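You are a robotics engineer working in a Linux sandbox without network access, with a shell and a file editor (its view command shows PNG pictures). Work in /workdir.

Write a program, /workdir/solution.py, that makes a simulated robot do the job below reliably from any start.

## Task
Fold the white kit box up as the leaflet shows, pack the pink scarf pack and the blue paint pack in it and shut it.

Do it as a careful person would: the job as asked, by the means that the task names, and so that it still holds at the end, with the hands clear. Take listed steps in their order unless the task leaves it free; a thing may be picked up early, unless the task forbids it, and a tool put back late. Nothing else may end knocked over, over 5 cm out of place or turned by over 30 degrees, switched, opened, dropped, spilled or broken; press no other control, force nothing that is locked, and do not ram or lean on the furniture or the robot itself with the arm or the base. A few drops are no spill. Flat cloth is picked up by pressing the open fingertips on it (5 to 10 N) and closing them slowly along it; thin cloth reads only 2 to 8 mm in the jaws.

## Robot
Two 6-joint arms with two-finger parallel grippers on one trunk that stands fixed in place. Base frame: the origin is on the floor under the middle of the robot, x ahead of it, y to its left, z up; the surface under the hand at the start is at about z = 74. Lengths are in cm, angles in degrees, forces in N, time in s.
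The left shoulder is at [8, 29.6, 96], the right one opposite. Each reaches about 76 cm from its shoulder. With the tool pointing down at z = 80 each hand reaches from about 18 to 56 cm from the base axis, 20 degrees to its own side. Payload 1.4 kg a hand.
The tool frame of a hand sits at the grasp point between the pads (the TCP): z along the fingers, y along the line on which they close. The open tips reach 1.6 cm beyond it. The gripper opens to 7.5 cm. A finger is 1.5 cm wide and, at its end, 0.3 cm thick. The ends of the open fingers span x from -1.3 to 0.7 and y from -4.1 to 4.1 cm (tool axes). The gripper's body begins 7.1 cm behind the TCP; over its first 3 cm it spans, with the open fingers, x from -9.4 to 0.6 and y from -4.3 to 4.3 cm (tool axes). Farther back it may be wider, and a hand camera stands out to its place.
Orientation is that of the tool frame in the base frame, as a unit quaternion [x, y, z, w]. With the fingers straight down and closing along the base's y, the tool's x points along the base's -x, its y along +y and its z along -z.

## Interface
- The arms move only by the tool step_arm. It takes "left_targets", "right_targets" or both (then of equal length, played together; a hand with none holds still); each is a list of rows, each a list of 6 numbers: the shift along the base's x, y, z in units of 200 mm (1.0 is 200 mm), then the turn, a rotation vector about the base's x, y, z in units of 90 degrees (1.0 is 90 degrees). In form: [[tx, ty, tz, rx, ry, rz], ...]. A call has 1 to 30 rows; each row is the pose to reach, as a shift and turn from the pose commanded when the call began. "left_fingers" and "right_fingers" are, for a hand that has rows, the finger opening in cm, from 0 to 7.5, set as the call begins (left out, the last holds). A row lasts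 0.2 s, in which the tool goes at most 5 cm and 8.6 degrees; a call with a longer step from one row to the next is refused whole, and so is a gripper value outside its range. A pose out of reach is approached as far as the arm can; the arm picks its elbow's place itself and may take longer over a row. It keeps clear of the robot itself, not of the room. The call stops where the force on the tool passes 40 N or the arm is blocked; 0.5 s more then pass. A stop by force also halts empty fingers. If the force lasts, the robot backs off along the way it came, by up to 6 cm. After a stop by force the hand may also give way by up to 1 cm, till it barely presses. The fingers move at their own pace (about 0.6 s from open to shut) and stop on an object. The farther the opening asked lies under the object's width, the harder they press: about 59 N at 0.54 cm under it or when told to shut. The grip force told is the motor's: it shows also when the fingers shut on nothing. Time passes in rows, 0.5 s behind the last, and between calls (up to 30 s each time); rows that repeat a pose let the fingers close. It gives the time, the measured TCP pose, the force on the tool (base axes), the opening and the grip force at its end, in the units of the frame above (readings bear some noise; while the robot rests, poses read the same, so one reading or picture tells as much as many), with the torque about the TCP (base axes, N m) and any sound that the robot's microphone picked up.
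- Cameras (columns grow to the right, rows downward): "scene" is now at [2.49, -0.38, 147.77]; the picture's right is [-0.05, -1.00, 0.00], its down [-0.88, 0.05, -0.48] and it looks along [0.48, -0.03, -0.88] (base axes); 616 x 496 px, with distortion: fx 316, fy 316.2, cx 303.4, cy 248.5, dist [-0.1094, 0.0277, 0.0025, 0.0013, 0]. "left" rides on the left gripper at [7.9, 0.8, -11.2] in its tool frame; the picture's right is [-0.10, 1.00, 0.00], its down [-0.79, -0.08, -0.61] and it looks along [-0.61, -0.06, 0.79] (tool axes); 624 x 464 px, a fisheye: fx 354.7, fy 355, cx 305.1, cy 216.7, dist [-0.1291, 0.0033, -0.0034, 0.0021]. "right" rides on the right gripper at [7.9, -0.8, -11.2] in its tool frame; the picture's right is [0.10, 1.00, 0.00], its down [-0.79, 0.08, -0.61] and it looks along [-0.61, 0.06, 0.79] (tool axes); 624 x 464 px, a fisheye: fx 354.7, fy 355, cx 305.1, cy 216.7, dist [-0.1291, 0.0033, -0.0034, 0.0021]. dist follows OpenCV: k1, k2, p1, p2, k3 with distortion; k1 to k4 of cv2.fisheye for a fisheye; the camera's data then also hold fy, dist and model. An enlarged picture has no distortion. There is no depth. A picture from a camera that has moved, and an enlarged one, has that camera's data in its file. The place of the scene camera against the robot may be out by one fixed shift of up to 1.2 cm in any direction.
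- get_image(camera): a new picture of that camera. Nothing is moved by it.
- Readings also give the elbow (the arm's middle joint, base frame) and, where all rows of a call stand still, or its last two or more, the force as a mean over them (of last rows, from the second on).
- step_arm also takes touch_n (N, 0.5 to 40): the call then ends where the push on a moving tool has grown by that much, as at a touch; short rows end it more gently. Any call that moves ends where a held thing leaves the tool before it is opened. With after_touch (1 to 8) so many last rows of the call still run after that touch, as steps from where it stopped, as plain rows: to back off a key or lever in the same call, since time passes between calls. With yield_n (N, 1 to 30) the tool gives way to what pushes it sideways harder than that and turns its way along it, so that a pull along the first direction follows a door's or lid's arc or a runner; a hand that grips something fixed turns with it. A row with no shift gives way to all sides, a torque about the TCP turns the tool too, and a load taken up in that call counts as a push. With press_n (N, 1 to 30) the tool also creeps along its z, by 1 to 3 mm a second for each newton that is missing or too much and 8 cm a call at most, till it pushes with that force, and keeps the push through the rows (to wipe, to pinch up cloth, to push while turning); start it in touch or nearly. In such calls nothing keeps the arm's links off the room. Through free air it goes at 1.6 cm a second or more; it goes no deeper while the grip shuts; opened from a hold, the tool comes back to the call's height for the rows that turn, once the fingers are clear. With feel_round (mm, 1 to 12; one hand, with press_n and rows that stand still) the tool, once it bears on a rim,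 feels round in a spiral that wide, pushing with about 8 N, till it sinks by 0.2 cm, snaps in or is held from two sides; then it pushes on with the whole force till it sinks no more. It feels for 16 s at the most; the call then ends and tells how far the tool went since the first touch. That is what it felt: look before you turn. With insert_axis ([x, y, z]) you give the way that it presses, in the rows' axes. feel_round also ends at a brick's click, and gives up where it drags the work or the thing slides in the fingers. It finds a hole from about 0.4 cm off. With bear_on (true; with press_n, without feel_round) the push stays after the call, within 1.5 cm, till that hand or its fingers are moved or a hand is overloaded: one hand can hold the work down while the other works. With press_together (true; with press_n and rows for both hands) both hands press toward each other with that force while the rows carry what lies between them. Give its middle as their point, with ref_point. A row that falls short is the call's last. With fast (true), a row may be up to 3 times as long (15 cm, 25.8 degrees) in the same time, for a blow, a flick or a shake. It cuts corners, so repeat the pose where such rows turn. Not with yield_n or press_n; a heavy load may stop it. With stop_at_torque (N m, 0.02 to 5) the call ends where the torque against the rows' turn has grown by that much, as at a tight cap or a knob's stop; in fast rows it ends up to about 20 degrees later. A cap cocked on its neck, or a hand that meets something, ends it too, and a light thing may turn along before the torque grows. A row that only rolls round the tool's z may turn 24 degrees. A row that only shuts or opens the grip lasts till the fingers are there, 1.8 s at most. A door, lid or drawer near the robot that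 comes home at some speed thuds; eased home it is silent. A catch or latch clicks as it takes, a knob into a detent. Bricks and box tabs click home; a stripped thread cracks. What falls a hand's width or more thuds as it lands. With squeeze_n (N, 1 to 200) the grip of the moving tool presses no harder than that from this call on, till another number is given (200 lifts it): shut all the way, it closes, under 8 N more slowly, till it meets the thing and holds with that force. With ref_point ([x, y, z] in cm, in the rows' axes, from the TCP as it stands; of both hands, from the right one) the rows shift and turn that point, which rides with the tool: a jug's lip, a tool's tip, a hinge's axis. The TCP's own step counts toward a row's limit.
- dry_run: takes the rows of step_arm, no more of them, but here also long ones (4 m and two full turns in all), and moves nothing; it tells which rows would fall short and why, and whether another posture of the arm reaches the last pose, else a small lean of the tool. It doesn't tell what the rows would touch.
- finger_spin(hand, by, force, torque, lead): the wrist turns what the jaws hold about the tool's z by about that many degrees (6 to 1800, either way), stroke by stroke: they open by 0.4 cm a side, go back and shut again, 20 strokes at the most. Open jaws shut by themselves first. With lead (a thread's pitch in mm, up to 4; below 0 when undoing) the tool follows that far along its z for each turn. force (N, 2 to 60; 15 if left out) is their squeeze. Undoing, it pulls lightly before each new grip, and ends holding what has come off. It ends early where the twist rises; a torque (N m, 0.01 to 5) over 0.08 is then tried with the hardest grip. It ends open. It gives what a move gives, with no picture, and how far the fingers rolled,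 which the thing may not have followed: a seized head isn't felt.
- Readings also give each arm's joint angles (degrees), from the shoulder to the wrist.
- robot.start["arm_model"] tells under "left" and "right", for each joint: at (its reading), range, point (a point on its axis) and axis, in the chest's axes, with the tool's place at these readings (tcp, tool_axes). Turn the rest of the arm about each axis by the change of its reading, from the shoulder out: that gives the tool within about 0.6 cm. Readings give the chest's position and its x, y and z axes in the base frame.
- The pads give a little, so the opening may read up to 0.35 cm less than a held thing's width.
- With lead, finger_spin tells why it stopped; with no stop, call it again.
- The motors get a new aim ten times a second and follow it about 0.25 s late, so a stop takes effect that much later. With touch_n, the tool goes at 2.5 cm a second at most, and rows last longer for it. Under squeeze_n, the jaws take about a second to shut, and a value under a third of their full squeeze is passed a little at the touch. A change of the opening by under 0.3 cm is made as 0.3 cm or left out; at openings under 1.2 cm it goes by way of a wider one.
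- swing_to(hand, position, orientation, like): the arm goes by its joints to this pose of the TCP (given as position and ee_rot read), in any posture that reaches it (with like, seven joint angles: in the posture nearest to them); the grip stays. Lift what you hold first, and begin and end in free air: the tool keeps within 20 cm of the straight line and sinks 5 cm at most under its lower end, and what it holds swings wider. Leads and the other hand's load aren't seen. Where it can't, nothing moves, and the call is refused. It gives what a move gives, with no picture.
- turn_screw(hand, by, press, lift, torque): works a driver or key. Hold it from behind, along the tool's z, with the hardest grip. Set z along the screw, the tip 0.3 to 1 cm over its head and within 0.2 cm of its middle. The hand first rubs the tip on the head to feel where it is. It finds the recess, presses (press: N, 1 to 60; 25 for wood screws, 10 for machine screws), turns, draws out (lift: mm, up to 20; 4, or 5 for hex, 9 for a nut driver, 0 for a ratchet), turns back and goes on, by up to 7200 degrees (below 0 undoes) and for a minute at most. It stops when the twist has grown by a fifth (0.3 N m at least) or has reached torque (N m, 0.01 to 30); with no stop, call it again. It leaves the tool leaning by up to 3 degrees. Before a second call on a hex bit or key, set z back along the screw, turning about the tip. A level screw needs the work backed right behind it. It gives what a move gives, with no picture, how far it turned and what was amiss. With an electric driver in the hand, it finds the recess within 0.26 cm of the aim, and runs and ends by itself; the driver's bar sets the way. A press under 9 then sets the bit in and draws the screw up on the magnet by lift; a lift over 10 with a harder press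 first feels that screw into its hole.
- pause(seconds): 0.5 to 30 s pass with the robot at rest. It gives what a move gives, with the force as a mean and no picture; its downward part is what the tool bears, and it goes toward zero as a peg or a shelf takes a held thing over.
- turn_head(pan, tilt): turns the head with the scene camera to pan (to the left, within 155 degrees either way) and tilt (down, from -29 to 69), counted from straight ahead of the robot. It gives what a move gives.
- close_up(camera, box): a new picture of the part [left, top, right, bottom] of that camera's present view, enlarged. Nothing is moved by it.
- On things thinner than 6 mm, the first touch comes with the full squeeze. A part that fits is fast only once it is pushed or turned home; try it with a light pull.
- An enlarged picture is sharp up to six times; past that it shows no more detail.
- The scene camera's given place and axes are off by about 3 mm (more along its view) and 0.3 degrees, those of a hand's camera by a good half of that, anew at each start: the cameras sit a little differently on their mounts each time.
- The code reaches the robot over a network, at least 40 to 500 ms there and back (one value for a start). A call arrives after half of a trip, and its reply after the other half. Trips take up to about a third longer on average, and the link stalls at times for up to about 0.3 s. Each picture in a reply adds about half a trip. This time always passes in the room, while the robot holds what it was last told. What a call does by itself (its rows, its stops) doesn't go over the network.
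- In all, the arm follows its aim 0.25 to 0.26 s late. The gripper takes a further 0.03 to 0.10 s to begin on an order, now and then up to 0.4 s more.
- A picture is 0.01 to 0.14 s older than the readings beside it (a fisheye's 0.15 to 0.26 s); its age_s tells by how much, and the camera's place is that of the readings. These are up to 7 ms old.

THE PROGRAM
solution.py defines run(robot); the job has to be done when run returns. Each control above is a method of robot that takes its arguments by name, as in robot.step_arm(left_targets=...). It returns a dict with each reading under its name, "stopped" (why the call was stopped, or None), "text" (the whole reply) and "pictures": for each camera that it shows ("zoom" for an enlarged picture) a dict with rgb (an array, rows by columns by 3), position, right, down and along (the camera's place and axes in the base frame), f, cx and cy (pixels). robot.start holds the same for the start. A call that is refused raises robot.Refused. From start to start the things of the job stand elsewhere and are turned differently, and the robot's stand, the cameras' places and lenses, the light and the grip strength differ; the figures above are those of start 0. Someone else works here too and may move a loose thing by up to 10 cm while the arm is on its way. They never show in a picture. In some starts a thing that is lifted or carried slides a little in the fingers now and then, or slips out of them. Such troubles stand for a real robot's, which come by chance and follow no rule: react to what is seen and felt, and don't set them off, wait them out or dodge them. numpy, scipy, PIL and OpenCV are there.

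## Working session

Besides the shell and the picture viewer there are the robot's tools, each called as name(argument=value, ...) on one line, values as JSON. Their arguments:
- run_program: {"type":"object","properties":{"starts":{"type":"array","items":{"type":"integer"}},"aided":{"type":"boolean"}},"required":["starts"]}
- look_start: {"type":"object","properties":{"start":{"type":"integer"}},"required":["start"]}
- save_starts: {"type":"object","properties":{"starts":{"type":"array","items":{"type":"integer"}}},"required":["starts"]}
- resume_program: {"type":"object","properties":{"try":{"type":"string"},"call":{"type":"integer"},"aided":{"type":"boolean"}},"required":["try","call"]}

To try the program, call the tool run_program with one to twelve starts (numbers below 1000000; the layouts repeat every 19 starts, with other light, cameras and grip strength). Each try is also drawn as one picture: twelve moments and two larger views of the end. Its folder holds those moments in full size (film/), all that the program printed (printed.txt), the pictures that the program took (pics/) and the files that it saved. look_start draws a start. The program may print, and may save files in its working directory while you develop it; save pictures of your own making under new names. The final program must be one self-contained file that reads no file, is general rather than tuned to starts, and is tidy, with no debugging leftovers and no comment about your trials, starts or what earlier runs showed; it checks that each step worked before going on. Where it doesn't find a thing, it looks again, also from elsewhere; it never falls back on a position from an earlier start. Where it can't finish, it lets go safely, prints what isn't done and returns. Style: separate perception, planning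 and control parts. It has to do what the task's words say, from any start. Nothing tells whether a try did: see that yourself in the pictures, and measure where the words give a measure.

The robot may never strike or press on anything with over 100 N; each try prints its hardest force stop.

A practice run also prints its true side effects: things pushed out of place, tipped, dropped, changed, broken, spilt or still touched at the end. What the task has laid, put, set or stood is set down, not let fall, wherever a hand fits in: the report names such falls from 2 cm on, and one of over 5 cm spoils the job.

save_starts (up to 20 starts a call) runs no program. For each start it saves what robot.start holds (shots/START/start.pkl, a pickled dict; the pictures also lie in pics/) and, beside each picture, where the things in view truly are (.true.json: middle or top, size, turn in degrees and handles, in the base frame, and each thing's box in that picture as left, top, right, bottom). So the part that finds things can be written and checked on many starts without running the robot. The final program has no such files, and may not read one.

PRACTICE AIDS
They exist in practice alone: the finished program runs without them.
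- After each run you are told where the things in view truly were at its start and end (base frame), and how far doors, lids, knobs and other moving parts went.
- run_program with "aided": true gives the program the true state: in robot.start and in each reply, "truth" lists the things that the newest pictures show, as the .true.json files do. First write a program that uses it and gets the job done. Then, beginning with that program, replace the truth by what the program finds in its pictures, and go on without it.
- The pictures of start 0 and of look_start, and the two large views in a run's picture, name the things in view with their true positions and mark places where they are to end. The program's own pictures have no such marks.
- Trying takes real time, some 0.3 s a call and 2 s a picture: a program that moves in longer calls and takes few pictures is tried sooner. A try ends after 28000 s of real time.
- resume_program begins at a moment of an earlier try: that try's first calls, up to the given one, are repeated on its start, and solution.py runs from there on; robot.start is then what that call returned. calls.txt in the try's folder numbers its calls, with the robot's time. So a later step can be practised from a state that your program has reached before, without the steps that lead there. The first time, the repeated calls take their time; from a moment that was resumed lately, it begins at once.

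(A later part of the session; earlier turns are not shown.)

run_program(starts=[228,229,232,234,238,240,241,243,244,246], aided=true)

```text
start 228: the program ran to its end; ended at 1472 s after 744 calls; force stops 0; side effects: none; picture: runs/127_start228/film.png
truly, at the start (base frame, cm): white kit box middle [36.8, -5.8, 74.1], turned 119.0 degrees; pink scarf pack middle [50.2, 21.8, 75.0], turned -4.0 degrees; white kit box inside top [36.6, -5.8, 74.3], turned 119.0 degrees; blue paint pack middle [67.1, 11.8, 74.9], turned 146.0 degrees; white kit box back wall middle [27.4, -10.9, 74.1], turned to -0.0 degrees (shut 90.0, open 0.0); white kit box lid middle [18.5, -15.9, 74.1], turned to 0.0 degrees (shut 90.0, open 0.0); white kit box right back ear middle [22.0, -1.1, 74.1], turned to 0.0 degrees (shut 90.0, open 0.0); white kit box left back ear middle [32.9, -20.7, 74.1], turned to 0.0 degrees (shut 90.0, open 0.0); white kit box right lid wing middle [13.3, -7.1, 74.1], turned to 0.0 degrees (shut 90.0, open 0.0); white kit box left lid wing middle [23.1, -24.9, 74.1], turned to 0.0 degrees (shut 90.0, open 0.0); white kit box right side middle [31.4, 4.1, 74.1], turned to 0.0 degrees (shut 90.0, open 0.0); white kit box left side middle [42.2, -15.6, 74.1], turned to 0.0 degrees (shut 90.0, open 0.0); white kit box front wall middle [46.2, -0.6, 74.1], turned to -0.0 degrees (shut 90.0, open 0.0); white kit box right front ear middle [40.8, 9.2, 74.1], turned to -0.0 degrees (shut 90.0, open 0.0); white kit box wall top middle [48.7, 0.8, 74.1], turned to -0.0 degrees (shut 90.0, open 0.0); white kit box left front ear middle [51.6, -10.4, 74.1], turned to -0.0 degrees (shut 90.0, open 0.0)
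truly, at the end (base frame, cm): white kit box middle [39.7, 6.3, 74.1], turned 163.0 degrees; pink scarf pack middle [36.3, 7.0, 75.3], turned -107.0 degrees; white kit box inside top [39.6, 6.2, 74.3], turned 163.0 degrees; blue paint pack middle [43.5, 4.7, 75.2], turned 73.0 degrees; kit box leaflet middle [54.7, -27.9, 87.3], turned -138.0 degrees; white kit box right front ear middle [36.5, 15.5, 76.7], turned to 89.6 degrees (shut 90.0, open 0.0); white kit box wall top middle [42.0, 13.8, 79.3], turned to 89.1 degrees (shut 90.0, open 0.0); white kit box front wall middle [42.1, 14.2, 76.7], turned to 89.4 degrees (shut 90.0, open 0.0); white kit box inner wall middle [41.9, 13.5, 76.7], turned to 90.1 degrees (shut 90.0, open 0.0); white kit box lid flap middle [41.8, 13.0, 76.5], turned to 85.0 degrees (shut 90.0, open 0.0); white kit box right side middle [31.4, 8.9, 76.7], turned to 89.7 degrees (shut 90.0, open 0.0); white kit box right lid wing middle [31.7, 8.3, 77.0], turned to 91.3 degrees (shut 90.0, open 0.0); white kit box lid middle [39.5, 5.7, 78.9], turned to 94.7 degrees (shut 90.0, open 0.0); white kit box back wall middle [37.2, -1.6, 76.7], turned to 87.7 degrees (shut 90.0, open 0.0); white kit box left back ear middle [42.9, -2.9, 76.7], turned to 89.5 degrees (shut 90.0, open 0.0); white kit box right back ear middle [31.8, 0.6, 76.7], turned to 89.5 degrees (shut 90.0, open 0.0)
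truly, parts that move: white kit box back wall turns from 90 (shut) to 0 (open) degrees: -0 at the start, -6.3 to 90.3 on the way, 87.7 at the end; white kit box lid turns from 90 (shut) to 0 (open) degrees: 0 at the start, -1.5 to 94.8 on the way, 94.7 at the end; white kit box right back ear turns from 90 (shut) to 0 (open) degrees: 0 at the start, -27.9 to 149.4 on the way, 89.5 at the end; white kit box left back ear turns from 90 (shut) to 0 (open) degrees: 0 at the start, -20.3 to 147.5 on the way, 89.5 at the end; white kit box right lid wing turns from 90 (shut) to 0 (open) degrees: 0 at the start, 0 to 154.4 on the way, 91.3 at the end; white kit box left lid wing turns from 90 (shut) to 0 (open) degrees: 0 at the start, 0 to 153.1 on the way, 90.8 at the end; white kit box right side turns from 90 (shut) to 0 (open) degrees: 0 at the start, 0 to 146.7 on the way, 89.7 at the end; white kit box left side turns from 90 (shut) to 0 (open) degrees: 0 at the start, 0 to 143.5 on the way, 89.1 at the end
1 -0.3 -0.4) WT=90/89 IW=90/90 BW=98/88 L=79/95 F=88/85
   PRINT The box is folded, packed and shut.

start 229: the program ran to its end; ended at 1468 s after 758 calls; force stops 0; side effects: none; picture: runs/127_start229/film.png
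truly, at the start (base frame, cm): white kit box middle [34.0, -1.7, 74.1], turned 152.0 degrees; pink scarf pack middle [58.5, 13.2, 75.0], turned 55.0 degrees; white kit box inside top [34.0, -1.8, 74.3], turned 152.0 degrees; blue paint pack middle [66.4, -2.8, 74.9], turned -13.0 degrees; white kit box right front ear middle [29.3, 13.1, 74.1], turned to -0.0 degrees (shut 90.0, open 0.0); white kit box front wall middle [39.1, 7.8, 74.1], turned to -0.0 degrees (shut 90.0, open 0.0); white kit box wall top middle [40.5, 10.3, 74.1], turned to -0.0 degrees (shut 90.0, open 0.0); white kit box right side middle [24.2, 3.6, 74.1], turned to 0.0 degrees (shut 90.0, open 0.0); white kit box inner wall middle [41.8, 12.8, 74.1], turned to -0.0 degrees (shut 90.0, open 0.0); white kit box left front ear middle [49.0, 2.5, 74.1], turned to -0.0 degrees (shut 90.0, open 0.0); white kit box right back ear middle [19.1, -5.8, 74.1], turned to 0.0 degrees (shut 90.0, open 0.0); white kit box left side middle [43.9, -7.0, 74.1], turned to 0.0 degrees (shut 90.0, open 0.0); white kit box back wall middle [29.0, -11.1, 74.1], turned to -0.0 degrees (shut 90.0, open 0.0); white kit box lid flap middle [19.5, -28.7, 74.1], turned to 0.0 degrees (shut 90.0, open 0.0); white kit box left lid wing middle [33.0, -25.2, 74.1], turned to 0.0 degrees (shut 90.0, open 0.0); kit box leaflet middle [51.0, -28.2, 87.3], turned -131.0 degrees
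truly, at the end (base frame, cm): white kit box middle [39.3, 13.9, 74.1], turned 166.0 degrees; pink scarf pack middle [35.7, 14.2, 75.3], turned -104.0 degrees; blue paint pack middle [43.6, 12.6, 75.2], turned -108.0 degrees; white kit box right front ear middle [35.7, 22.9, 76.7], turned to 89.6 degrees (shut 90.0, open 0.0); white kit box wall top middle [41.2, 21.5, 79.3], turned to 87.3 degrees (shut 90.0, open 0.0); white kit box front wall middle [41.3, 21.8, 76.7], turned to 89.4 degrees (shut 90.0, open 0.0); kit box leaflet middle [51.0, -28.2, 87.3], turned -131.0 degrees; white kit box inner wall middle [41.1, 21.1, 76.8], turned to 91.9 degrees (shut 90.0, open 0.0); white kit box lid flap middle [41.0, 20.7, 76.5], turned to 85.0 degrees (shut 90.0, open 0.0); white kit box right side middle [30.9, 16.0, 76.7], turned to 89.7 degrees (shut 90.0, open 0.0); white kit box right lid wing middle [31.2, 15.5, 76.9], turned to 90.2 degrees (shut 90.0, open 0.0); white kit box lid middle [39.1, 13.2, 78.9], turned to 94.8 degrees (shut 90.0, open 0.0); white kit box right back ear middle [31.7, 7.7, 76.7], turned to 89.5 degrees (shut 90.0, open 0.0); white kit box left lid wing middle [47.1, 11.4, 76.9], turned to 91.5 degrees (shut 90.0, open 0.0); white kit box left side middle [47.7, 11.7, 76.7], turned to 89.7 degrees (shut 90.0, open 0.0); white kit box back wall middle [37.3, 5.9, 76.7], turned to 87.7 degrees (shut 90.0, open 0.0)
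truly, parts that move: white kit box right front ear turns from 90 (shut) to 0 (open) degrees: -0 at the start, -27.9 to 149.6 on the way, 89.6 at the end; white kit box front wall turns from 90 (shut) to 0 (open) degrees: -0 at the start, -1 to 90.5 on the way, 89.4 at the end; white kit box wall top turns from 90 (shut) to 0 (open) degrees: -0 at the start, -0.1 to 98.1 on the way, 87.3 at the end; white kit box right side turns from 90 (shut) to 0 (open) degrees: 0 at the start, 0 to 146.6 on the way, 89.7 at the end; white kit box inner wall turns from 90 (shut) to 0 (open) degrees: -0 at the start, -0.1 to 108 on the way, 91.9 at the end; white kit box left front ear turns from 90 (shut) to 0 (open) degrees: -0 at the start, -23.6 to 149.4 on the way, 89.6 at the end; white kit box right back ear turns from 90 (shut) to 0 (open) degrees: 0 at the start, -27.9 to 149.1 on the way, 89.5 at the end; white kit box left side turns from 90 (shut) to 0 (open) degrees: 0 at the start, 0 to 144.7 on the way, 89.7 at the end
 0.1 -0.1) BW=96/88 L=80/95 F=98/85 RBE=86/90 LBE=86/88
   PRINT The box is folded, packed and shut.

start 232: the program ran to its end; ended at 1304 s after 737 calls; force stops 0; side effects: none; picture: runs/127_start232/film.png
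truly, at the start (base frame, cm): white kit box middle [38.9, -6.0, 74.1], turned 109.0 degrees; pink scarf pack middle [56.4, 13.8, 75.0], turned -49.0 degrees; white kit box inside top [38.8, -6.0, 74.3], turned 109.0 degrees; blue paint pack middle [70.2, 9.5, 74.9], turned 57.0 degrees; white kit box left back ear middle [32.5, -20.0, 74.1], turned to 0.0 degrees (shut 90.0, open 0.0); white kit box left side middle [42.6, -16.6, 74.1], turned to -0.0 degrees (shut 90.0, open 0.0); white kit box back wall middle [28.8, -9.5, 74.1], turned to -0.0 degrees (shut 90.0, open 0.0); white kit box left lid wing middle [22.2, -22.5, 74.1], turned to 0.0 degrees (shut 90.0, open 0.0); white kit box lid middle [19.2, -12.8, 74.1], turned to -0.0 degrees (shut 90.0, open 0.0); white kit box right side middle [35.2, 4.6, 74.1], turned to 0.0 degrees (shut 90.0, open 0.0); white kit box left front ear middle [52.7, -13.0, 74.1], turned to -0.0 degrees (shut 90.0, open 0.0); kit box leaflet middle [47.5, -39.6, 87.3], turned -144.0 degrees; white kit box right back ear middle [25.2, 1.1, 74.1], turned to 0.0 degrees (shut 90.0, open 0.0); white kit box front wall middle [49.1, -2.4, 74.1], turned to -0.0 degrees (shut 90.0, open 0.0); white kit box right front ear middle [45.4, 8.2, 74.1], turned to -0.0 degrees (shut 90.0, open 0.0); white kit box wall top middle [51.8, -1.5, 74.1], turned to -0.0 degrees (shut 90.0, open 0.0)
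truly, at the end (base frame, cm): white kit box middle [45.1, 1.9, 74.1], turned 157.0 degrees; white kit box inside top [45.0, 1.8, 74.3], turned 157.0 degrees; blue paint pack middle [48.4, -0.3, 75.2], turned -114.0 degrees; kit box leaflet middle [47.5, -39.6, 87.3], turned -144.0 degrees; white kit box right front ear middle [42.9, 11.4, 76.7], turned to 89.6 degrees (shut 90.0, open 0.0); white kit box wall top middle [48.2, 9.1, 79.3], turned to 84.3 degrees (shut 90.0, open 0.0); white kit box right side middle [37.1, 5.3, 76.7], turned to 89.7 degrees (shut 90.0, open 0.0); white kit box right lid wing middle [37.4, 4.7, 76.9], turned to 92.6 degrees (shut 90.0, open 0.0); white kit box front wall middle [48.3, 9.4, 76.7], turned to 89.5 degrees (shut 90.0, open 0.0); white kit box inner wall middle [48.0, 8.8, 76.8], turned to 94.9 degrees (shut 90.0, open 0.0); white kit box lid flap middle [47.8, 8.4, 76.5], turned to 85.0 degrees (shut 90.0, open 0.0); white kit box back wall middle [41.8, -5.7, 76.7], turned to 87.7 degrees (shut 90.0, open 0.0); white kit box right back ear middle [36.6, -3.0, 76.7], turned to 89.5 degrees (shut 90.0, open 0.0); white kit box lid middle [44.8, 1.3, 78.9], turned to 94.7 degrees (shut 90.0, open 0.0)
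truly, parts that move: white kit box left back ear turns from 90 (shut) to 0 (open) degrees: 0 at the start, -18 to 144.8 on the way, 89.5 at the end; white kit box left side turns from 90 (shut) to 0 (open) degrees: -0 at the start, -0 to 142.6 on the way, 89 at the end; white kit box back wall turns from 90 (shut) to 0 (open) degrees: -0 at the start, -12.8 to 90.5 on the way, 87.7 at the end; white kit box left lid wing turns from 90 (shut) to 0 (open) degrees: 0 at the start, 0 to 154.7 on the way, 91.7 at the end; white kit box lid turns from 90 (shut) to 0 (open) degrees: -0 at the start, -1.6 to 94.7 on the way, 94.7 at the end; white kit box right side turns from 90 (shut) to 0 (open) degrees: 0 at the start, 0 to 142 on the way, 89.7 at the end; white kit box left front ear turns from 90 (shut) to 0 (open) degrees: -0 at the start, -18 to 149.6 on the way, 89.6 at the end; white kit box right back ear turns from 90 (shut) to 0 (open) degrees: 0 at the start, -17.6 to 149.3 on the way, 89.5 at the end
4 0.6 0.3) BW=98/88 L=79/95 F=72/85 RBE=86/90 LBE=86/90
   PRINT The box is folded, packed and shut.

start 234: the program ran to its end; ended at 1260 s after 702 calls; force stops 0; side effects: none; picture: runs/127_start234/film.png
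truly, at the start (base frame, cm): white kit box middle [32.1, -19.9, 74.1], turned 111.0 degrees; pink scarf pack middle [49.9, 10.9, 75.0], turned 33.0 degrees; white kit box inside top [31.9, -20.0, 74.3], turned 111.0 degrees; blue paint pack middle [59.4, 4.5, 74.9], turned 163.0 degrees; white kit box left side middle [36.1, -30.4, 74.1], turned to -0.0 degrees (shut 90.0, open 0.0); white kit box front wall middle [42.1, -16.1, 74.1], turned to -0.0 degrees (shut 90.0, open 0.0); white kit box left front ear middle [46.1, -26.6, 74.1], turned to -0.0 degrees (shut 90.0, open 0.0); white kit box wall top middle [44.8, -15.1, 74.1], turned to -0.0 degrees (shut 90.0, open 0.0); white kit box inner wall middle [47.5, -14.1, 74.1], turned to -0.0 degrees (shut 90.0, open 0.0); white kit box back wall middle [22.0, -23.7, 74.1], turned to -0.0 degrees (shut 90.0, open 0.0); white kit box left back ear middle [26.1, -34.2, 74.1], turned to 0.0 degrees (shut 90.0, open 0.0); white kit box right side middle [28.1, -9.4, 74.1], turned to 0.0 degrees (shut 90.0, open 0.0); white kit box right front ear middle [38.1, -5.6, 74.1], turned to -0.0 degrees (shut 90.0, open 0.0); kit box leaflet middle [46.7, -49.0, 87.3], turned -144.0 degrees; white kit box right back ear middle [18.1, -13.3, 74.1], turned to 0.0 degrees (shut 90.0, open 0.0); white kit box lid middle [12.5, -27.4, 74.1], turned to -0.0 degrees (shut 90.0, open 0.0)
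truly, at the end (base frame, cm): white kit box middle [44.0, -6.3, 74.1], turned 154.0 degrees; white kit box inside top [43.9, -6.4, 74.3], turned 154.0 degrees; blue paint pack middle [47.1, -8.1, 75.2], turned -118.0 degrees; kit box leaflet middle [46.7, -49.0, 87.3], turned -144.0 degrees; white kit box back wall middle [40.3, -13.7, 76.7], turned to 87.6 degrees (shut 90.0, open 0.0); white kit box right back ear middle [35.3, -10.7, 76.7], turned to 89.5 degrees (shut 90.0, open 0.0); white kit box lid middle [43.7, -6.9, 79.0], turned to 94.5 degrees (shut 90.0, open 0.0); white kit box left lid wing middle [51.1, -10.3, 77.0], turned to 90.6 degrees (shut 90.0, open 0.0); white kit box right lid wing middle [36.4, -3.0, 77.0], turned to 88.6 degrees (shut 90.0, open 0.0); white kit box left side middle [51.8, -10.1, 76.7], turned to 89.7 degrees (shut 90.0, open 0.0); white kit box right side middle [36.2, -2.4, 76.7], turned to 89.7 degrees (shut 90.0, open 0.0); white kit box right front ear middle [42.4, 3.3, 76.7], turned to 89.6 degrees (shut 90.0, open 0.0)
truly, parts that move: white kit box left side turns from 90 (shut) to 0 (open) degrees: -0 at the start, -0 to 142.1 on the way, 89.7 at the end; white kit box front wall turns from 90 (shut) to 0 (open) degrees: -0 at the start, -12.2 to 90.5 on the way, 89.5 at the end; white kit box left front ear turns from 90 (shut) to 0 (open) degrees: -0 at the start, -19 to 150 on the way, 89.6 at the end; white kit box wall top turns from 90 (shut) to 0 (open) degrees: -0 at the start, -0.3 to 97.5 on the way, 84 at the end; white kit box inner wall turns from 90 (shut) to 0 (open) degrees: -0 at the start, -0 to 107.7 on the way, 95.1 at the end; white kit box back wall turns from 90 (shut) to 0 (open) degrees: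 -0 at the start, -3.4 to 90.5 on the way, 87.6 at the end; white kit box left back ear turns from 90 (shut) to 0 (open) degrees: 0 at the start, -19 to 147.9 on the way, 89.5 at the end; white kit box right side turns from 90 (shut) to 0 (open) degrees: 0 at the start, 0 to 143.4 on the way, 89.7 at the end
-5.8 63.5) err (-0.2 0.5 -0.5) BW=86/88 L=92/94 F=58/85
   PRINT The box is folded, packed and shut.

start 238: the program ran to its end; ended at 1279 s after 704 calls; force stops 0; side effects: none; picture: runs/127_start238/film.png
truly, at the start (base frame, cm): white kit box middle [31.9, -9.0, 74.1], turned 132.0 degrees; pink scarf pack middle [59.5, -1.1, 75.0], turned -75.0 degrees; white kit box inside top [31.8, -9.1, 74.3], turned 132.0 degrees; blue paint pack middle [67.4, 8.6, 74.9], turned 153.0 degrees; white kit box back wall middle [23.9, -16.2, 74.1], turned to -0.0 degrees (shut 90.0, open 0.0); white kit box left side middle [39.4, -17.3, 74.1], turned to 0.0 degrees (shut 90.0, open 0.0); white kit box left back ear middle [31.5, -24.5, 74.1], turned to 0.0 degrees (shut 90.0, open 0.0); white kit box right side middle [24.4, -0.7, 74.1], turned to -0.0 degrees (shut 90.0, open 0.0); white kit box right back ear middle [16.5, -7.8, 74.1], turned to 0.0 degrees (shut 90.0, open 0.0); white kit box front wall middle [39.9, -1.8, 74.1], turned to -0.0 degrees (shut 90.0, open 0.0); white kit box lid middle [16.4, -23.0, 74.1], turned to 0.0 degrees (shut 90.0, open 0.0); white kit box left front ear middle [47.4, -10.1, 74.1], turned to -0.0 degrees (shut 90.0, open 0.0); white kit box left lid wing middle [22.9, -30.8, 74.1], turned to 0.0 degrees (shut 90.0, open 0.0); white kit box wall top middle [42.0, 0.1, 74.1], turned to -0.0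 degrees (shut 90.0, open 0.0); white kit box right lid wing middle [9.3, -15.7, 74.1], turned to 0.0 degrees (shut 90.0, open 0.0); white kit box right front ear middle [32.4, 6.5, 74.1], turned to -0.0 degrees (shut 90.0, open 0.0)
truly, at the end (base frame, cm): white kit box middle [45.2, -3.0, 74.1], turned 151.0 degrees; pink scarf pack middle [41.9, -1.7, 75.3], turned -117.0 degrees; white kit box inside top [45.2, -3.2, 74.3], turned 151.0 degrees; blue paint pack middle [48.4, -5.2, 75.2], turned 62.0 degrees; kit box leaflet middle [50.6, -39.6, 87.3], turned -141.0 degrees; white kit box back wall middle [41.3, -10.3, 76.7], turned to 87.6 degrees (shut 90.0, open 0.0); white kit box left back ear middle [46.6, -12.7, 76.7], turned to 89.5 degrees (shut 90.0, open 0.0); white kit box right back ear middle [36.4, -7.1, 76.7], turned to 89.5 degrees (shut 90.0, open 0.0); white kit box right front ear middle [44.0, 6.6, 76.7], turned to 89.6 degrees (shut 90.0, open 0.0); white kit box lid middle [44.9, -3.6, 79.1], turned to 93.8 degrees (shut 90.0, open 0.0); white kit box right side middle [37.6, 1.1, 76.7], turned to 89.7 degrees (shut 90.0, open 0.0); white kit box right lid wing middle [37.9, 0.5, 77.1], turned to 93.0 degrees (shut 90.0, open 0.0); white kit box left lid wing middle [52.2, -7.3, 77.1], turned to 90.1 degrees (shut 90.0, open 0.0); white kit box wall top middle [49.0, 3.9, 79.3], turned to 82.1 degrees (shut 90.0, open 0.0)
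truly, parts that move: white kit box back wall turns from 90 (shut) to 0 (open) degrees: -0 at the start, -1.3 to 90.5 on the way, 87.6 at the end; white kit box left side turns from 90 (shut) to 0 (open) degrees: 0 at the start, 0 to 143.9 on the way, 89.7 at the end; white kit box left back ear turns from 90 (shut) to 0 (open) degrees: 0 at the start, -21.6 to 149 on the way, 89.5 at the end; white kit box right side turns from 90 (shut) to 0 (open) degrees: -0 at the start, -0 to 146.2 on the way, 89.7 at the end; white kit box right back ear turns from 90 (shut) to 0 (open) degrees: 0 at the start, -27.8 to 149.8 on the way, 89.5 at the end; white kit box front wall turns from 90 (shut) to 0 (open) degrees: -0 at the start, -0.5 to 90.5 on the way, 89.5 at the end; white kit box lid turns from 90 (shut) to 0 (open) degrees: 0 at the start, -1.2 to 93.8 on the way, 93.8 at the end; white kit box left front ear turns from 90 (shut) to 0 (open) degrees: -0 at the start, -21.6 to 149 on the way, 89.6 at the end
) WT=72/82 BW=99/88 L=78/94 F=72/86 RBE=86/90 LBE=87/90
   PRINT The box is folded, packed and shut.

start 240: the program ran to its end; ended at 1312 s after 707 calls; force stops 0; side effects: none; picture: runs/127_start240/film.png
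truly, at the start (base frame, cm): white kit box middle [34.9, -14.7, 74.1], turned 145.0 degrees; pink scarf pack middle [44.5, 11.6, 75.0], turned -174.0 degrees; white kit box inside top [34.8, -14.8, 74.3], turned 145.0 degrees; blue paint pack middle [68.9, 2.8, 74.9], turned -53.0 degrees; white kit box left side middle [44.1, -21.1, 74.1], turned to 0.0 degrees (shut 90.0, open 0.0); white kit box back wall middle [28.7, -23.4, 74.1], turned to -0.0 degrees (shut 90.0, open 0.0); white kit box front wall middle [41.1, -5.9, 74.1], turned to -0.0 degrees (shut 90.0, open 0.0); white kit box left back ear middle [37.9, -29.8, 74.1], turned to 0.0 degrees (shut 90.0, open 0.0); white kit box right side middle [25.8, -8.2, 74.1], turned to 0.0 degrees (shut 90.0, open 0.0); white kit box wall top middle [42.8, -3.5, 74.1], turned to -0.0 degrees (shut 90.0, open 0.0); white kit box left front ear middle [50.3, -12.3, 74.1], turned to -0.0 degrees (shut 90.0, open 0.0); white kit box right back ear middle [19.6, -16.9, 74.1], turned to 0.0 degrees (shut 90.0, open 0.0); white kit box inner wall middle [44.4, -1.2, 74.1], turned to -0.0 degrees (shut 90.0, open 0.0); white kit box right front ear middle [32.0, 0.6, 74.1], turned to -0.0 degrees (shut 90.0, open 0.0); white kit box lid middle [22.8, -31.7, 74.1], turned to 0.0 degrees (shut 90.0, open 0.0); kit box leaflet middle [58.4, -31.4, 87.3], turned -129.0 degrees
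truly, at the end (base frame, cm): white kit box middle [43.8, 3.1, 74.1], turned 156.0 degrees; blue paint pack middle [47.4, 1.5, 75.2], turned -114.0 degrees; kit box leaflet middle [58.4, -31.4, 87.3], turned -129.0 degrees; white kit box right front ear middle [41.7, 12.6, 76.7], turned to 89.6 degrees (shut 90.0, open 0.0); white kit box wall top middle [46.9, 10.3, 79.3], turned to 83.2 degrees (shut 90.0, open 0.0); white kit box right side middle [35.8, 6.7, 76.7], turned to 89.7 degrees (shut 90.0, open 0.0); white kit box right lid wing middle [36.1, 6.0, 77.0], turned to 90.6 degrees (shut 90.0, open 0.0); white kit box front wall middle [47.1, 10.6, 76.7], turned to 89.5 degrees (shut 90.0, open 0.0); white kit box inner wall middle [46.8, 10.0, 76.8], turned to 95.9 degrees (shut 90.0, open 0.0); white kit box lid flap middle [46.6, 9.5, 76.6], turned to 85.5 degrees (shut 90.0, open 0.0); white kit box back wall middle [40.4, -4.4, 76.7], turned to 87.6 degrees (shut 90.0, open 0.0); white kit box lid middle [43.5, 2.5, 79.0], turned to 94.3 degrees (shut 90.0, open 0.0); white kit box left back ear middle [45.9, -6.4, 76.7], turned to 89.5 degrees (shut 90.0, open 0.0); white kit box right back ear middle [35.3, -1.7, 76.7], turned to 89.5 degrees (shut 90.0, open 0.0)
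truly, parts that move: white kit box left side turns from 90 (shut) to 0 (open) degrees: 0 at the start, 0 to 145.6 on the way, 89.7 at the end; white kit box back wall turns from 90 (shut) to 0 (open) degrees: -0 at the start, -4.3 to 90.5 on the way, 87.6 at the end; white kit box front wall turns from 90 (shut) to 0 (open) degrees: -0 at the start, -6.4 to 90.6 on the way, 89.5 at the end; white kit box left back ear turns from 90 (shut) to 0 (open) degrees: 0 at the start, -26.2 to 149 on the way, 89.5 at the end; white kit box right side turns from 90 (shut) to 0 (open) degrees: 0 at the start, 0 to 145.1 on the way, 89.7 at the end; white kit box wall top turns from 90 (shut) to 0 (open) degrees: -0 at the start, -0.3 to 98.3 on the way, 83.2 at the end; white kit box left front ear turns from 90 (shut) to 0 (open) degrees: -0 at the start, -26.2 to 149.3 on the way, 89.6 at the end; white kit box right back ear turns from 90 (shut) to 0 (open) degrees: 0 at the start, -25 to 148.1 on the way, 89.5 at the end
 WT=71/83 BW=98/88 L=79/94 F=102/86 RBE=86/90 LBE=86/90
   PRINT The box is folded, packed and shut.

start 241: the program ran to its end; ended at 1276 s after 728 calls; force stops 0; side effects: none; picture: runs/127_start241/film.png
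truly, at the start (base frame, cm): white kit box middle [43.2, -8.0, 74.1], turned 135.0 degrees; pink scarf pack middle [57.3, 15.2, 75.0], turned 109.0 degrees; white kit box inside top [43.1, -8.1, 74.3], turned 135.0 degrees; blue paint pack middle [69.4, 18.1, 74.9], turned 127.0 degrees; white kit box back wall middle [35.6, -15.6, 74.1], turned to -0.0 degrees (shut 90.0, open 0.0); white kit box lid middle [28.5, -22.9, 74.1], turned to 0.0 degrees (shut 90.0, open 0.0); white kit box left back ear middle [43.7, -23.5, 74.1], turned to 0.0 degrees (shut 90.0, open 0.0); white kit box right front ear middle [42.8, 7.5, 74.1], turned to -0.0 degrees (shut 90.0, open 0.0); white kit box right back ear middle [27.7, -7.7, 74.1], turned to 0.0 degrees (shut 90.0, open 0.0); white kit box left lid wing middle [35.5, -30.3, 74.1], turned to 0.0 degrees (shut 90.0, open 0.0); white kit box right lid wing middle [21.0, -16.0, 74.1], turned to 0.0 degrees (shut 90.0, open 0.0); white kit box left side middle [51.2, -15.9, 74.1], turned to 0.0 degrees (shut 90.0, open 0.0); white kit box right side middle [35.2, -0.1, 74.1], turned to 0.0 degrees (shut 90.0, open 0.0); white kit box lid flap middle [21.6, -29.8, 74.1], turned to 0.0 degrees (shut 90.0, open 0.0); kit box leaflet middle [61.2, -26.5, 87.3], turned -134.0 degrees; white kit box front wall middle [50.7, -0.4, 74.1], turned to -0.0 degrees (shut 90.0, open 0.0)
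truly, at the end (base frame, cm): white kit box middle [44.0, 4.8, 74.1], turned 154.0 degrees; pink scarf pack middle [40.7, 5.8, 75.3], turned 65.0 degrees; white kit box inside top [43.9, 4.6, 74.3], turned 154.0 degrees; blue paint pack middle [47.2, 2.5, 75.2], turned 64.0 degrees; white kit box right front ear middle [42.3, 14.3, 76.7], turned to 89.6 degrees (shut 90.0, open 0.0); white kit box right side middle [36.2, 8.6, 76.7], turned to 89.7 degrees (shut 90.0, open 0.0); white kit box wall top middle [47.5, 11.8, 79.3], turned to 87.8 degrees (shut 90.0, open 0.0); white kit box right lid wing middle [36.5, 8.0, 77.0], turned to 91.9 degrees (shut 90.0, open 0.0); kit box leaflet middle [61.2, -26.5, 87.3], turned -134.0 degrees; white kit box front wall middle [47.6, 12.1, 76.7], turned to 89.4 degrees (shut 90.0, open 0.0); white kit box inner wall middle [47.3, 11.5, 76.8], turned to 91.3 degrees (shut 90.0, open 0.0); white kit box lid flap middle [47.1, 11.1, 76.5], turned to 85.2 degrees (shut 90.0, open 0.0); white kit box lid middle [43.6, 4.1, 78.9], turned to 94.6 degrees (shut 90.0, open 0.0); white kit box back wall middle [40.3, -2.6, 76.7], turned to 87.7 degrees (shut 90.0, open 0.0); white kit box left back ear middle [45.7, -4.8, 76.7], turned to 89.5 degrees (shut 90.0, open 0.0); white kit box right back ear middle [35.3, 0.3, 76.7], turned to 89.5 degrees (shut 90.0, open 0.0)
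truly, parts that move: white kit box back wall turns from 90 (shut) to 0 (open) degrees: -0 at the start, -5.7 to 90.5 on the way, 87.7 at the end; white kit box lid turns from 90 (shut) to 0 (open) degrees: 0 at the start, -0.9 to 94.6 on the way, 94.6 at the end; white kit box left back ear turns from 90 (shut) to 0 (open) degrees: 0 at the start, -21.6 to 149.7 on the way, 89.5 at the end; white kit box right front ear turns from 90 (shut) to 0 (open) degrees: -0 at the start, -27 to 149.1 on the way, 89.6 at the end; white kit box right back ear turns from 90 (shut) to 0 (open) degrees: 0 at the start, -26.9 to 149.1 on the way, 89.5 at the end; white kit box left lid wing turns from 90 (shut) to 0 (open) degrees: 0 at the start, 0 to 151.5 on the way, 89.9 at the end; white kit box right lid wing turns from 90 (shut) to 0 (open) degrees: 0 at the start, 0 to 155.2 on the way, 91.9 at the end; white kit box left side turns from 90 (shut) to 0 (open) degrees: 0 at the start, 0 to 144 on the way, 89.7 at the end
 IW=100/91 BW=97/88 L=79/95 F=67/85 RBE=86/90 LBE=86/90
   PRINT The box is folded, packed and shut.

start 243: the program ran to its end; ended at 1341 s after 695 calls; force stops 0; side effects: none; picture: runs/127_start243/film.png
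truly, at the start (base frame, cm): white kit box middle [33.1, -10.5, 74.1], turned 149.0 degrees; pink scarf pack middle [52.5, 17.9, 75.0], turned -120.0 degrees; white kit box inside top [33.0, -10.7, 74.3], turned 149.0 degrees; blue paint pack middle [62.3, 0.6, 74.9], turned 29.0 degrees; white kit box back wall middle [27.6, -19.7, 74.1], turned to -0.0 degrees (shut 90.0, open 0.0); white kit box left back ear middle [37.2, -25.4, 74.1], turned to 0.0 degrees (shut 90.0, open 0.0); white kit box left side middle [42.8, -16.3, 74.1], turned to 0.0 degrees (shut 90.0, open 0.0); white kit box lid middle [22.4, -28.5, 74.1], turned to 0.0 degrees (shut 90.0, open 0.0); white kit box left lid wing middle [30.9, -34.0, 74.1], turned to 0.0 degrees (shut 90.0, open 0.0); white kit box right back ear middle [18.0, -13.9, 74.1], turned to 0.0 degrees (shut 90.0, open 0.0); white kit box right side middle [23.5, -4.8, 74.1], turned to 0.0 degrees (shut 90.0, open 0.0); white kit box front wall middle [38.7, -1.3, 74.1], turned to -0.0 degrees (shut 90.0, open 0.0); white kit box left front ear middle [48.3, -7.1, 74.1], turned to -0.0 degrees (shut 90.0, open 0.0); kit box leaflet middle [58.8, -29.3, 87.3], turned -128.0 degrees; white kit box wall top middle [40.1, 1.1, 74.1], turned to -0.0 degrees (shut 90.0, open 0.0); white kit box right lid wing middle [13.5, -23.5, 74.1], turned to 0.0 degrees (shut 90.0, open 0.0)
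truly, at the end (base frame, cm): white kit box middle [44.0, 3.5, 74.1], turned 153.0 degrees; blue paint pack middle [47.1, 1.6, 75.2], turned 61.0 degrees; kit box leaflet middle [58.8, -29.3, 87.3], turned -128.0 degrees; white kit box right front ear middle [42.5, 13.1, 76.7], turned to 89.6 degrees (shut 90.0, open 0.0); white kit box right side middle [36.3, 7.4, 76.7], turned to 89.7 degrees (shut 90.0, open 0.0); white kit box wall top middle [47.6, 10.5, 79.3], turned to 83.6 degrees (shut 90.0, open 0.0); white kit box right lid wing middle [36.6, 6.8, 77.1], turned to 92.0 degrees (shut 90.0, open 0.0); white kit box front wall middle [47.7, 10.8, 76.7], turned to 89.5 degrees (shut 90.0, open 0.0); white kit box inner wall middle [47.4, 10.1, 76.8], turned to 95.5 degrees (shut 90.0, open 0.0); white kit box lid flap middle [47.2, 9.7, 76.7], turned to 85.9 degrees (shut 90.0, open 0.0); white kit box back wall middle [40.2, -3.9, 76.7], turned to 87.6 degrees (shut 90.0, open 0.0); white kit box lid middle [43.7, 2.9, 79.0], turned to 93.9 degrees (shut 90.0, open 0.0); white kit box right back ear middle [35.2, -0.8, 76.7], turned to 89.5 degrees (shut 90.0, open 0.0)
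truly, parts that move: white kit box back wall turns from 90 (shut) to 0 (open) degrees: -0 at the start, -3.9 to 90.5 on the way, 87.6 at the end; white kit box left back ear turns from 90 (shut) to 0 (open) degrees: 0 at the start, -23.7 to 149.1 on the way, 89.5 at the end; white kit box left side turns from 90 (shut) to 0 (open) degrees: 0 at the start, 0 to 144.7 on the way, 89.7 at the end; white kit box lid turns from 90 (shut) to 0 (open) degrees: 0 at the start, -1.1 to 94.6 on the way, 93.9 at the end; white kit box left lid wing turns from 90 (shut) to 0 (open) degrees: 0 at the start, 0 to 154.8 on the way, 91.7 at the end; white kit box right back ear turns from 90 (shut) to 0 (open) degrees: 0 at the start, -25 to 148 on the way, 89.5 at the end; white kit box right side turns from 90 (shut) to 0 (open) degrees: 0 at the start, 0 to 145.2 on the way, 89.7 at the end; white kit box front wall turns from 90 (shut) to 0 (open) degrees: -0 at the start, -7.4 to 90.5 on the way, 89.5 at the end
4 IW=90/96 BW=98/88 L=79/94 F=70/86 RBE=86/90 LBE=86/90
   PRINT The box is folded, packed and shut.

start 244: the program ran to its end; ended at 1382 s after 738 calls; force stops 0; side effects: none; picture: runs/127_start244/film.png
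truly, at the start (base frame, cm): white kit box middle [40.0, -0.3, 74.1], turned 141.0 degrees; pink scarf pack middle [65.1, -1.8, 75.0], turned 87.0 degrees; white kit box inside top [39.9, -0.4, 74.3], turned 141.0 degrees; blue paint pack middle [65.9, 16.3, 74.9], turned -165.0 degrees; white kit box back wall middle [33.3, -8.7, 74.1], turned to -0.0 degrees (shut 90.0, open 0.0); white kit box lid middle [26.9, -16.6, 74.1], turned to 0.0 degrees (shut 90.0, open 0.0); white kit box left back ear middle [42.0, -15.7, 74.1], turned to 0.0 degrees (shut 90.0, open 0.0); white kit box right back ear middle [24.6, -1.6, 74.1], turned to 0.0 degrees (shut 90.0, open 0.0); white kit box left lid wing middle [34.6, -23.3, 74.1], turned to 0.0 degrees (shut 90.0, open 0.0); white kit box right lid wing middle [18.7, -10.5, 74.1], turned to 0.0 degrees (shut 90.0, open 0.0); white kit box lid flap middle [20.8, -24.2, 74.1], turned to 0.0 degrees (shut 90.0, open 0.0); white kit box left side middle [48.7, -7.3, 74.1], turned to 0.0 degrees (shut 90.0, open 0.0); white kit box right side middle [31.2, 6.7, 74.1], turned to 0.0 degrees (shut 90.0, open 0.0); kit box leaflet middle [49.0, -30.0, 87.3], turned -132.0 degrees; white kit box front wall middle [46.7, 8.0, 74.1], turned to -0.0 degrees (shut 90.0, open 0.0); white kit box left front ear middle [55.4, 1.0, 74.1], turned to -0.0 degrees (shut 90.0, open 0.0)
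truly, at the end (base frame, cm): white kit box middle [44.0, 6.5, 74.1], turned 157.0 degrees; pink scarf pack middle [40.6, 7.4, 75.3], turned 66.0 degrees; white kit box inside top [43.9, 6.3, 74.3], turned 157.0 degrees; blue paint pack middle [47.8, 3.9, 75.2], turned 68.0 degrees; kit box leaflet middle [49.0, -30.0, 87.3], turned -132.0 degrees; white kit box right front ear middle [41.8, 16.0, 76.7], turned to 89.6 degrees (shut 90.0, open 0.0); white kit box wall top middle [47.0, 13.7, 79.3], turned to 83.2 degrees (shut 90.0, open 0.0); white kit box right side middle [36.0, 9.9, 76.7], turned to 89.7 degrees (shut 90.0, open 0.0); white kit box right lid wing middle [36.3, 9.3, 77.0], turned to 90.7 degrees (shut 90.0, open 0.0); white kit box front wall middle [47.2, 14.0, 76.7], turned to 89.5 degrees (shut 90.0, open 0.0); white kit box inner wall middle [46.9, 13.4, 76.8], turned to 96.0 degrees (shut 90.0, open 0.0); white kit box lid flap middle [46.7, 13.0, 76.5], turned to 85.1 degrees (shut 90.0, open 0.0); white kit box lid middle [43.7, 5.9, 78.9], turned to 94.7 degrees (shut 90.0, open 0.0); desk fan plug middle [25.3, -79.0, 88.0], turned -135.0 degrees; white kit box right back ear middle [35.6, 1.5, 76.7], turned to 89.5 degrees (shut 90.0, open 0.0)
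truly, parts that move: white kit box back wall turns from 90 (shut) to 0 (open) degrees: -0 at the start, -6 to 90.5 on the way, 87.7 at the end; white kit box lid turns from 90 (shut) to 0 (open) degrees: 0 at the start, -0.9 to 94.7 on the way, 94.7 at the end; white kit box left back ear turns from 90 (shut) to 0 (open) degrees: 0 at the start, -20.8 to 149.5 on the way, 87.6 at the end; white kit box right back ear turns from 90 (shut) to 0 (open) degrees: 0 at the start, -19.1 to 149.2 on the way, 89.5 at the end; white kit box left lid wing turns from 90 (shut) to 0 (open) degrees: 0 at the start, 0 to 153.7 on the way, 91.2 at the end; white kit box right lid wing turns from 90 (shut) to 0 (open) degrees: 0 at the start, 0 to 152.9 on the way, 90.7 at the end; white kit box lid flap turns from 90 (shut) to 0 (open) degrees: 0 at the start, 0 to 120 on the way, 85.1 at the end; white kit box left side turns from 90 (shut) to 0 (open) degrees: 0 at the start, 0 to 143.7 on the way, 89 at the end
3 IW=90/96 BW=98/88 L=79/95 F=69/85 RBE=86/90 LBE=86/88
   PRINT The box is folded, packed and shut.

start 246: the program ran to its end; ended at 1210 s after 698 calls; force stops 2, the hardest at 40 N; side effects: none; picture: runs/127_start246/film.png
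truly, at the start (base frame, cm): white kit box middle [36.9, -14.7, 74.1], turned 117.0 degrees; pink scarf pack middle [48.3, 10.6, 75.0], turned 59.0 degrees; white kit box inside top [36.7, -14.7, 74.3], turned 117.0 degrees; blue paint pack middle [69.1, 6.1, 74.9], turned 4.0 degrees; white kit box back wall middle [27.3, -19.6, 74.1], turned to -0.0 degrees (shut 90.0, open 0.0); white kit box right back ear middle [22.3, -9.6, 74.1], turned to 0.0 degrees (shut 90.0, open 0.0); white kit box right side middle [31.8, -4.7, 74.1], turned to 0.0 degrees (shut 90.0, open 0.0); white kit box lid middle [18.2, -24.2, 74.1], turned to 0.0 degrees (shut 90.0, open 0.0); white kit box left back ear middle [32.4, -29.5, 74.1], turned to 0.0 degrees (shut 90.0, open 0.0); white kit box left side middle [42.0, -24.7, 74.1], turned to 0.0 degrees (shut 90.0, open 0.0); white kit box right lid wing middle [13.3, -15.3, 74.1], turned to 0.0 degrees (shut 90.0, open 0.0); white kit box front wall middle [46.4, -9.8, 74.1], turned to -0.0 degrees (shut 90.0, open 0.0); white kit box right front ear middle [41.3, 0.2, 74.1], turned to -0.0 degrees (shut 90.0, open 0.0); white kit box wall top middle [49.0, -8.5, 74.1], turned to -0.0 degrees (shut 90.0, open 0.0); white kit box left lid wing middle [22.6, -33.4, 74.1], turned to 0.0 degrees (shut 90.0, open 0.0); white kit box left front ear middle [51.5, -19.8, 74.1], turned to -0.0 degrees (shut 90.0, open 0.0)
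truly, at the end (base frame, cm): white kit box middle [42.9, 0.7, 74.1], turned 158.0 degrees; pink scarf pack middle [44.2, 3.6, 75.3], turned -23.0 degrees; white kit box inside top [42.9, 0.5, 74.3], turned 158.0 degrees; blue paint pack middle [41.9, -2.7, 75.2], turned -22.0 degrees; kit box leaflet middle [54.1, -36.0, 87.3], turned -138.0 degrees; white kit box right front ear middle [40.6, 10.1, 76.7], turned to 89.6 degrees (shut 90.0, open 0.0); white kit box wall top middle [45.9, 7.9, 79.3], turned to 84.8 degrees (shut 90.0, open 0.0); white kit box back wall middle [39.9, -7.0, 76.7], turned to 87.6 degrees (shut 90.0, open 0.0); white kit box left back ear middle [45.4, -8.8, 76.7], turned to 89.5 degrees (shut 90.0, open 0.0); white kit box right back ear middle [34.6, -4.4, 76.7], turned to 89.5 degrees (shut 90.0, open 0.0); white kit box front wall middle [46.0, 8.3, 76.7], turned to 89.5 degrees (shut 90.0, open 0.0); white kit box right side middle [34.9, 3.9, 76.7], turned to 89.7 degrees (shut 90.0, open 0.0); white kit box inner wall middle [45.7, 7.6, 76.8], turned to 94.4 degrees (shut 90.0, open 0.0); white kit box right lid wing middle [35.3, 3.3, 77.1], turned to 92.4 degrees (shut 90.0, open 0.0); white kit box lid flap middle [45.6, 7.2, 76.7], turned to 85.9 degrees (shut 90.0, open 0.0); white kit box lid middle [42.7, 0.0, 79.0], turned to 93.9 degrees (shut 90.0, open 0.0)
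truly, parts that move: white kit box back wall turns from 90 (shut) to 0 (open) degrees: -0 at the start, -2.8 to 90.5 on the way, 87.6 at the end; white kit box right back ear turns from 90 (shut) to 0 (open) degrees: 0 at the start, -29.7 to 149.1 on the way, 89.5 at the end; white kit box right side turns from 90 (shut) to 0 (open) degrees: 0 at the start, 0 to 147.3 on the way, 89.7 at the end; white kit box lid turns from 90 (shut) to 0 (open) degrees: 0 at the start, -1.2 to 94.3 on the way, 93.9 at the end; white kit box left back ear turns from 90 (shut) to 0 (open) degrees: 0 at the start, -27.9 to 148 on the way, 89.5 at the end; white kit box left side turns from 90 (shut) to 0 (open) degrees: 0 at the start, 0 to 146.8 on the way, 89.7 at the end; white kit box right lid wing turns from 90 (shut) to 0 (open) degrees: 0 at the start, 0 to 156.3 on the way, 92.4 at the end; white kit box front wall turns from 90 (shut) to 0 (open) degrees: -0 at the start, -8.6 to 90.5 on the way, 89.5 at the end
) WT=72/85 BW=98/88 L=79/94 F=76/86 RBE=86/90 LBE=86/90
   PRINT The box is folded, packed and shut.
```

```bash
cd /workdir; python3 tools/lb.py 127
```

```text
127_start228 => @(37 -6 29) lRS5 lRS27 [99 RS^ !STOP[107] the held thing left t] cRS lLS9 [151 lLS31 LS=23/31] LS^ cLS LBE cLBE [234 lwalltop13 WT=21/13] RFE cRFE slide@(38 -2 46) RBE cRBE LFE cLFE raisefront rollfrontover pressfront packpink    MOVED pink (50 21) (35 -0) (35 0) drawbluenearer packblue    MOVED blue (50 14) (41 -6) (41 -5) slide@(44 10 68) lflap12 lflap34 flap^ lRW10 lRW32 RW^ cRW [591 lLW13 LW=26/13] [604 slide@(42 8 66) LW=22/13] [615 LW^ !STOP[622] the held thing left t !! the right fingers read 0.00 cm LW=22/11] lLW32 LW^ cLW slide@(40 6 73) raiselid [712 shutlid !STOP[727] the held thing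 left t !STOP[731] the held thing left t !! The box is folded, packed and shut. BW=98/88 L=79/95]
127_start229 => @(34 -2 62) lLS7 lLS29 [96 LS^ !STOP[103] the held thing left t] cLS slide@(38 -4 50) lRS5 lRS28 RS^ [189 cRS RFE=-3/-11] LBE cLBE lwalltop9 RBE cRBE RFE cRFE LFE [341 cLFE !STOP[346] the arm was blocked (] raisefront rollfrontover pressfront drawpinknearer packpink    MOVED pink (53 17) (35 -2) (35 -2) drawbluenearer packblue    MOVED blue (56 6) (41 -7) (41 -7) slide@(42 14 73) lflap10 lflap32 flap^ lRW9 lLW4 lRW31 RW^ cRW lLW lLW7 slide@(40 14 79) lLW30 LW^ cLW raiselid [729 shutlid !STOP[745] the held thing left t !! The box is folded, packed and shut. BW=96/88 L=80/95 F=98/85]
127_start232 => @(38 -5 20) lRS8 lRS28 [99 RS^ !STOP[107] the held thing left t] cRS lLS10 [151 lLS28 !STOP[159] the held thing left t] [167 LS^ !STOP[174] the held thing left t] cLS RBE cRBE lwalltop14 RFE cRFE LFE cLFE slide@(30 -8 56) LBE cLBE raisefront [388 rollfrontover !! the tabs have not clicked] pressfront packpink    MOVED pink (56 14) (27 -6) (27 -7) drawbluenearer packblue    MOVED blue (53 17) (33 -11) (33 -12) slide@(44 4 66) lflap17 lflap37 flap^ lRW13 lRW33 RW^ cRW [620 lLW18 LW=29/18] [633 LW^ !STOP[640] the held thing left t LW=-7/72] lLW72 cLW raiselid [705 shutlid !STOP[720] the held thing left t !STOP[724] the held thing left t !! The box is folded, packed and shut. BW=98/88 L=79/95 F=72/85]
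127_start234 => @(32 -19 21) lRS lRS24 RS^ cRS lLS16 lLS34 LS^ cLS LBE cLBE [234 lwalltop16 !STOP[242] the arm was blocked (] RFE cRFE slide@(36 -12 62) RBE cRBE LFE cLFE slide@(34 -16 61) raisefront rollfrontover pressfront packpink    MOVED pink (50 11) (31 -14) (31 -14) drawbluenearer packblue    MOVED blue (48 7) (37 -18) (37 -18) slide@(44 -4 61) lflap1 lflap26 flap^ lRW6 lRW31 RW^ cRW [607 lLW14 LW=31/14] LW^ cLW raiselid [676 shutlid !! The box is folded, packed and shut. F=58/85]
127_start238 => @(32 -9 42) lLS9 lLS28 LS^ [115 cLS !STOP[126] the held thing left t] slide@(38 -10 55) lRS19 [164 lRS42 !STOP[172] the held thing left t] RS^ cRS LBE cLBE lwalltop12 RFE cRFE LFE cLFE slide@(40 -2 66) RBE cRBE raisefront rollfrontover pressfront packpink    MOVED pink (60 -1) (37 -1) (36 -1) drawbluenearer packblue    MOVED blue (51 14) (43 -4) (43 -4) lflap20 [506 flap^ !STOP[513] the held thing left t] lLW22 [537 LW^ !STOP[544] the held thing left t] cLW slide@(46 -2 60) lRW15 lRW33 RW^ cRW raiselid [672 shutlid !STOP[687] the held thing left t !STOP[691] the held thing left t !! The box is folded, packed and shut. BW=99/88 L=78/94 F=72/86]
127_start240 => @(34 -14 55) lRS13 lRS33 RS^ cRS lLS26 LS^ cLS LBE cLBE lwalltop14 RFE cRFE slide@(44 -10 48) RBE cRBE slide@(32 -12 65) LFE [342 cLFE !STOP[347] the arm was blocked (] slide@(30 -14 54) [375 raisefront FW=38/50 WT=53/44 IW=14/4] rollfrontover pressfront packpink    MOVED pink (44 12) (27 -12) (27 -12) drawbluenearer packblue    MOVED blue (49 -4) (33 -16) (34 -17) slide@(44 4 64) lflap25 [512 flap^ !STOP[519] the held thing left t] lRW17 [543 lRW36 !STOP[551] the held thing left t] RW^ cRW lLW11 lLW34 LW^ cLW raiselid [678 shutlid !STOP[694] the held thing left t !! The box is folded, packed and shut. BW=98/88 L=79/94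 F=102/86]
127_start241 => @(43 -8 46) lRS10 lRS30 [99 RS^ !STOP[106] the held thing left t] [117 cRS !STOP[128] the held thing left t !STOP[129] the held thing left t] cRS slide@(38 -4 45) lLS16 lLS34 LS^ cLS RBE cRBE LBE cLBE [301 lwalltop13 WT=21/13] RFE cRFE LFE cLFE slide@(34 -6 58) [395 raisefront FW=38/51 IW=19/5] rollfrontover pressfront packpink    MOVED pink (57 15) (31 -4) (31 -4) drawbluenearer packblue    MOVED blue (52 18) (37 -8) (37 -8) slide@(44 4 63) lflap5 lflap27 flap^ lRW27 RW^ cRW lLW6 lLW29 [637 LW^ !STOP[644] the held thing left t] cLW raiselid [696 shutlid !STOP[711] the held thing left t !STOP[715] the held thing left t !! The box is folded, packed and shut. BW=97/88 L=79/95 F=67/85]
127_start243 => @(33 -11 59) lLS13 lRS7 lLS34 LS^ cLS slide@(36 -10 65) [159 lRS30 !STOP[167] the held thing left t] RS^ cRS RBE cRBE LBE cLBE lwalltop10 RFE cRFE LFE cLFE raisefront rollfrontover pressfront packpink    MOVED pink (52 18) (33 -9) (33 -9) drawbluenearer packblue    MOVED blue (47 3) (40 -12) (40 -12) [476 lflap16 F=24/16] [489 flap^ !STOP[496] the held thing left t] slide@(44 4 62) lRW17 [531 lRW36 !STOP[539] the held thing left t] RW^ cRW lLW12 lLW34 LW^ cLW raiselid [666 shutlid !STOP[682] the held thing left t !! The box is folded, packed and shut. BW=98/88 L=79/94 F=70/86]
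127_start244 => @(40 0 51) lRS8 [84 lRS26 !STOP[92] the held thing left t] RS^ cRS slide@(38 4 61) lLS11 lLS31 [173 LS^ !STOP[180] the held thing left t] cLS RBE cRBE LBE cLBE lwalltop14 RFE cRFE LFE cLFE raisefront rollfrontover pressfront drawpinknearer packpink    MOVED pink (52 13) (34 5) (34 5) drawbluenearer packblue    MOVED blue (51 21) (41 2) (40 1) lflap4 lflap20 [532 flap^ !STOP[539] the held thing left t] lLW5 lLW24 LW^ slide@(44 8 66) lRW15 lRW35 RW^ cRW cLW raiselid [706 shutlid !STOP[721] the held thing left t !STOP[725] the held thing left t !! The box is folded, packed and shut. BW=98/88 L=79/95 F=69/85]
127_start246 => @(36 -15 27) lRS6 lRS30 RS^ cRS lLS11 [146 lLS32 !STOP[154] the held thing left t] LS^ cLS RBE cRBE LBE cLBE lwalltop19 RFE cRFE slide@(30 -10 61) LFE cLFE [360 raisefront !STOP[369] the force on the tool]    MOVED pink (48 10) (45 16) (46 16) rollfrontover pressfront packpink    MOVED pink (45 16) (32 -8) (32 -8) drawbluenearer [457 packblue !STOP[463] the held thing left t]    MOVED blue (48 13) (46 8) (47 8) packblue    MOVED blue (46 7) (29 -13) (29 -13) slide@(42 2 67) lflap24 [516 flap^ !STOP[523] the force on the tool] lRW19 lRW39 RW^ cRW [597 lLW19 LW=28/19] [610 LW^ !STOP[617] the held thing left t] cLW raiselid [669 shutlid !STOP[685] the held thing left t !! The box is folded, packed and shut. BW=98/88 L=79/94 F=76/86]
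```

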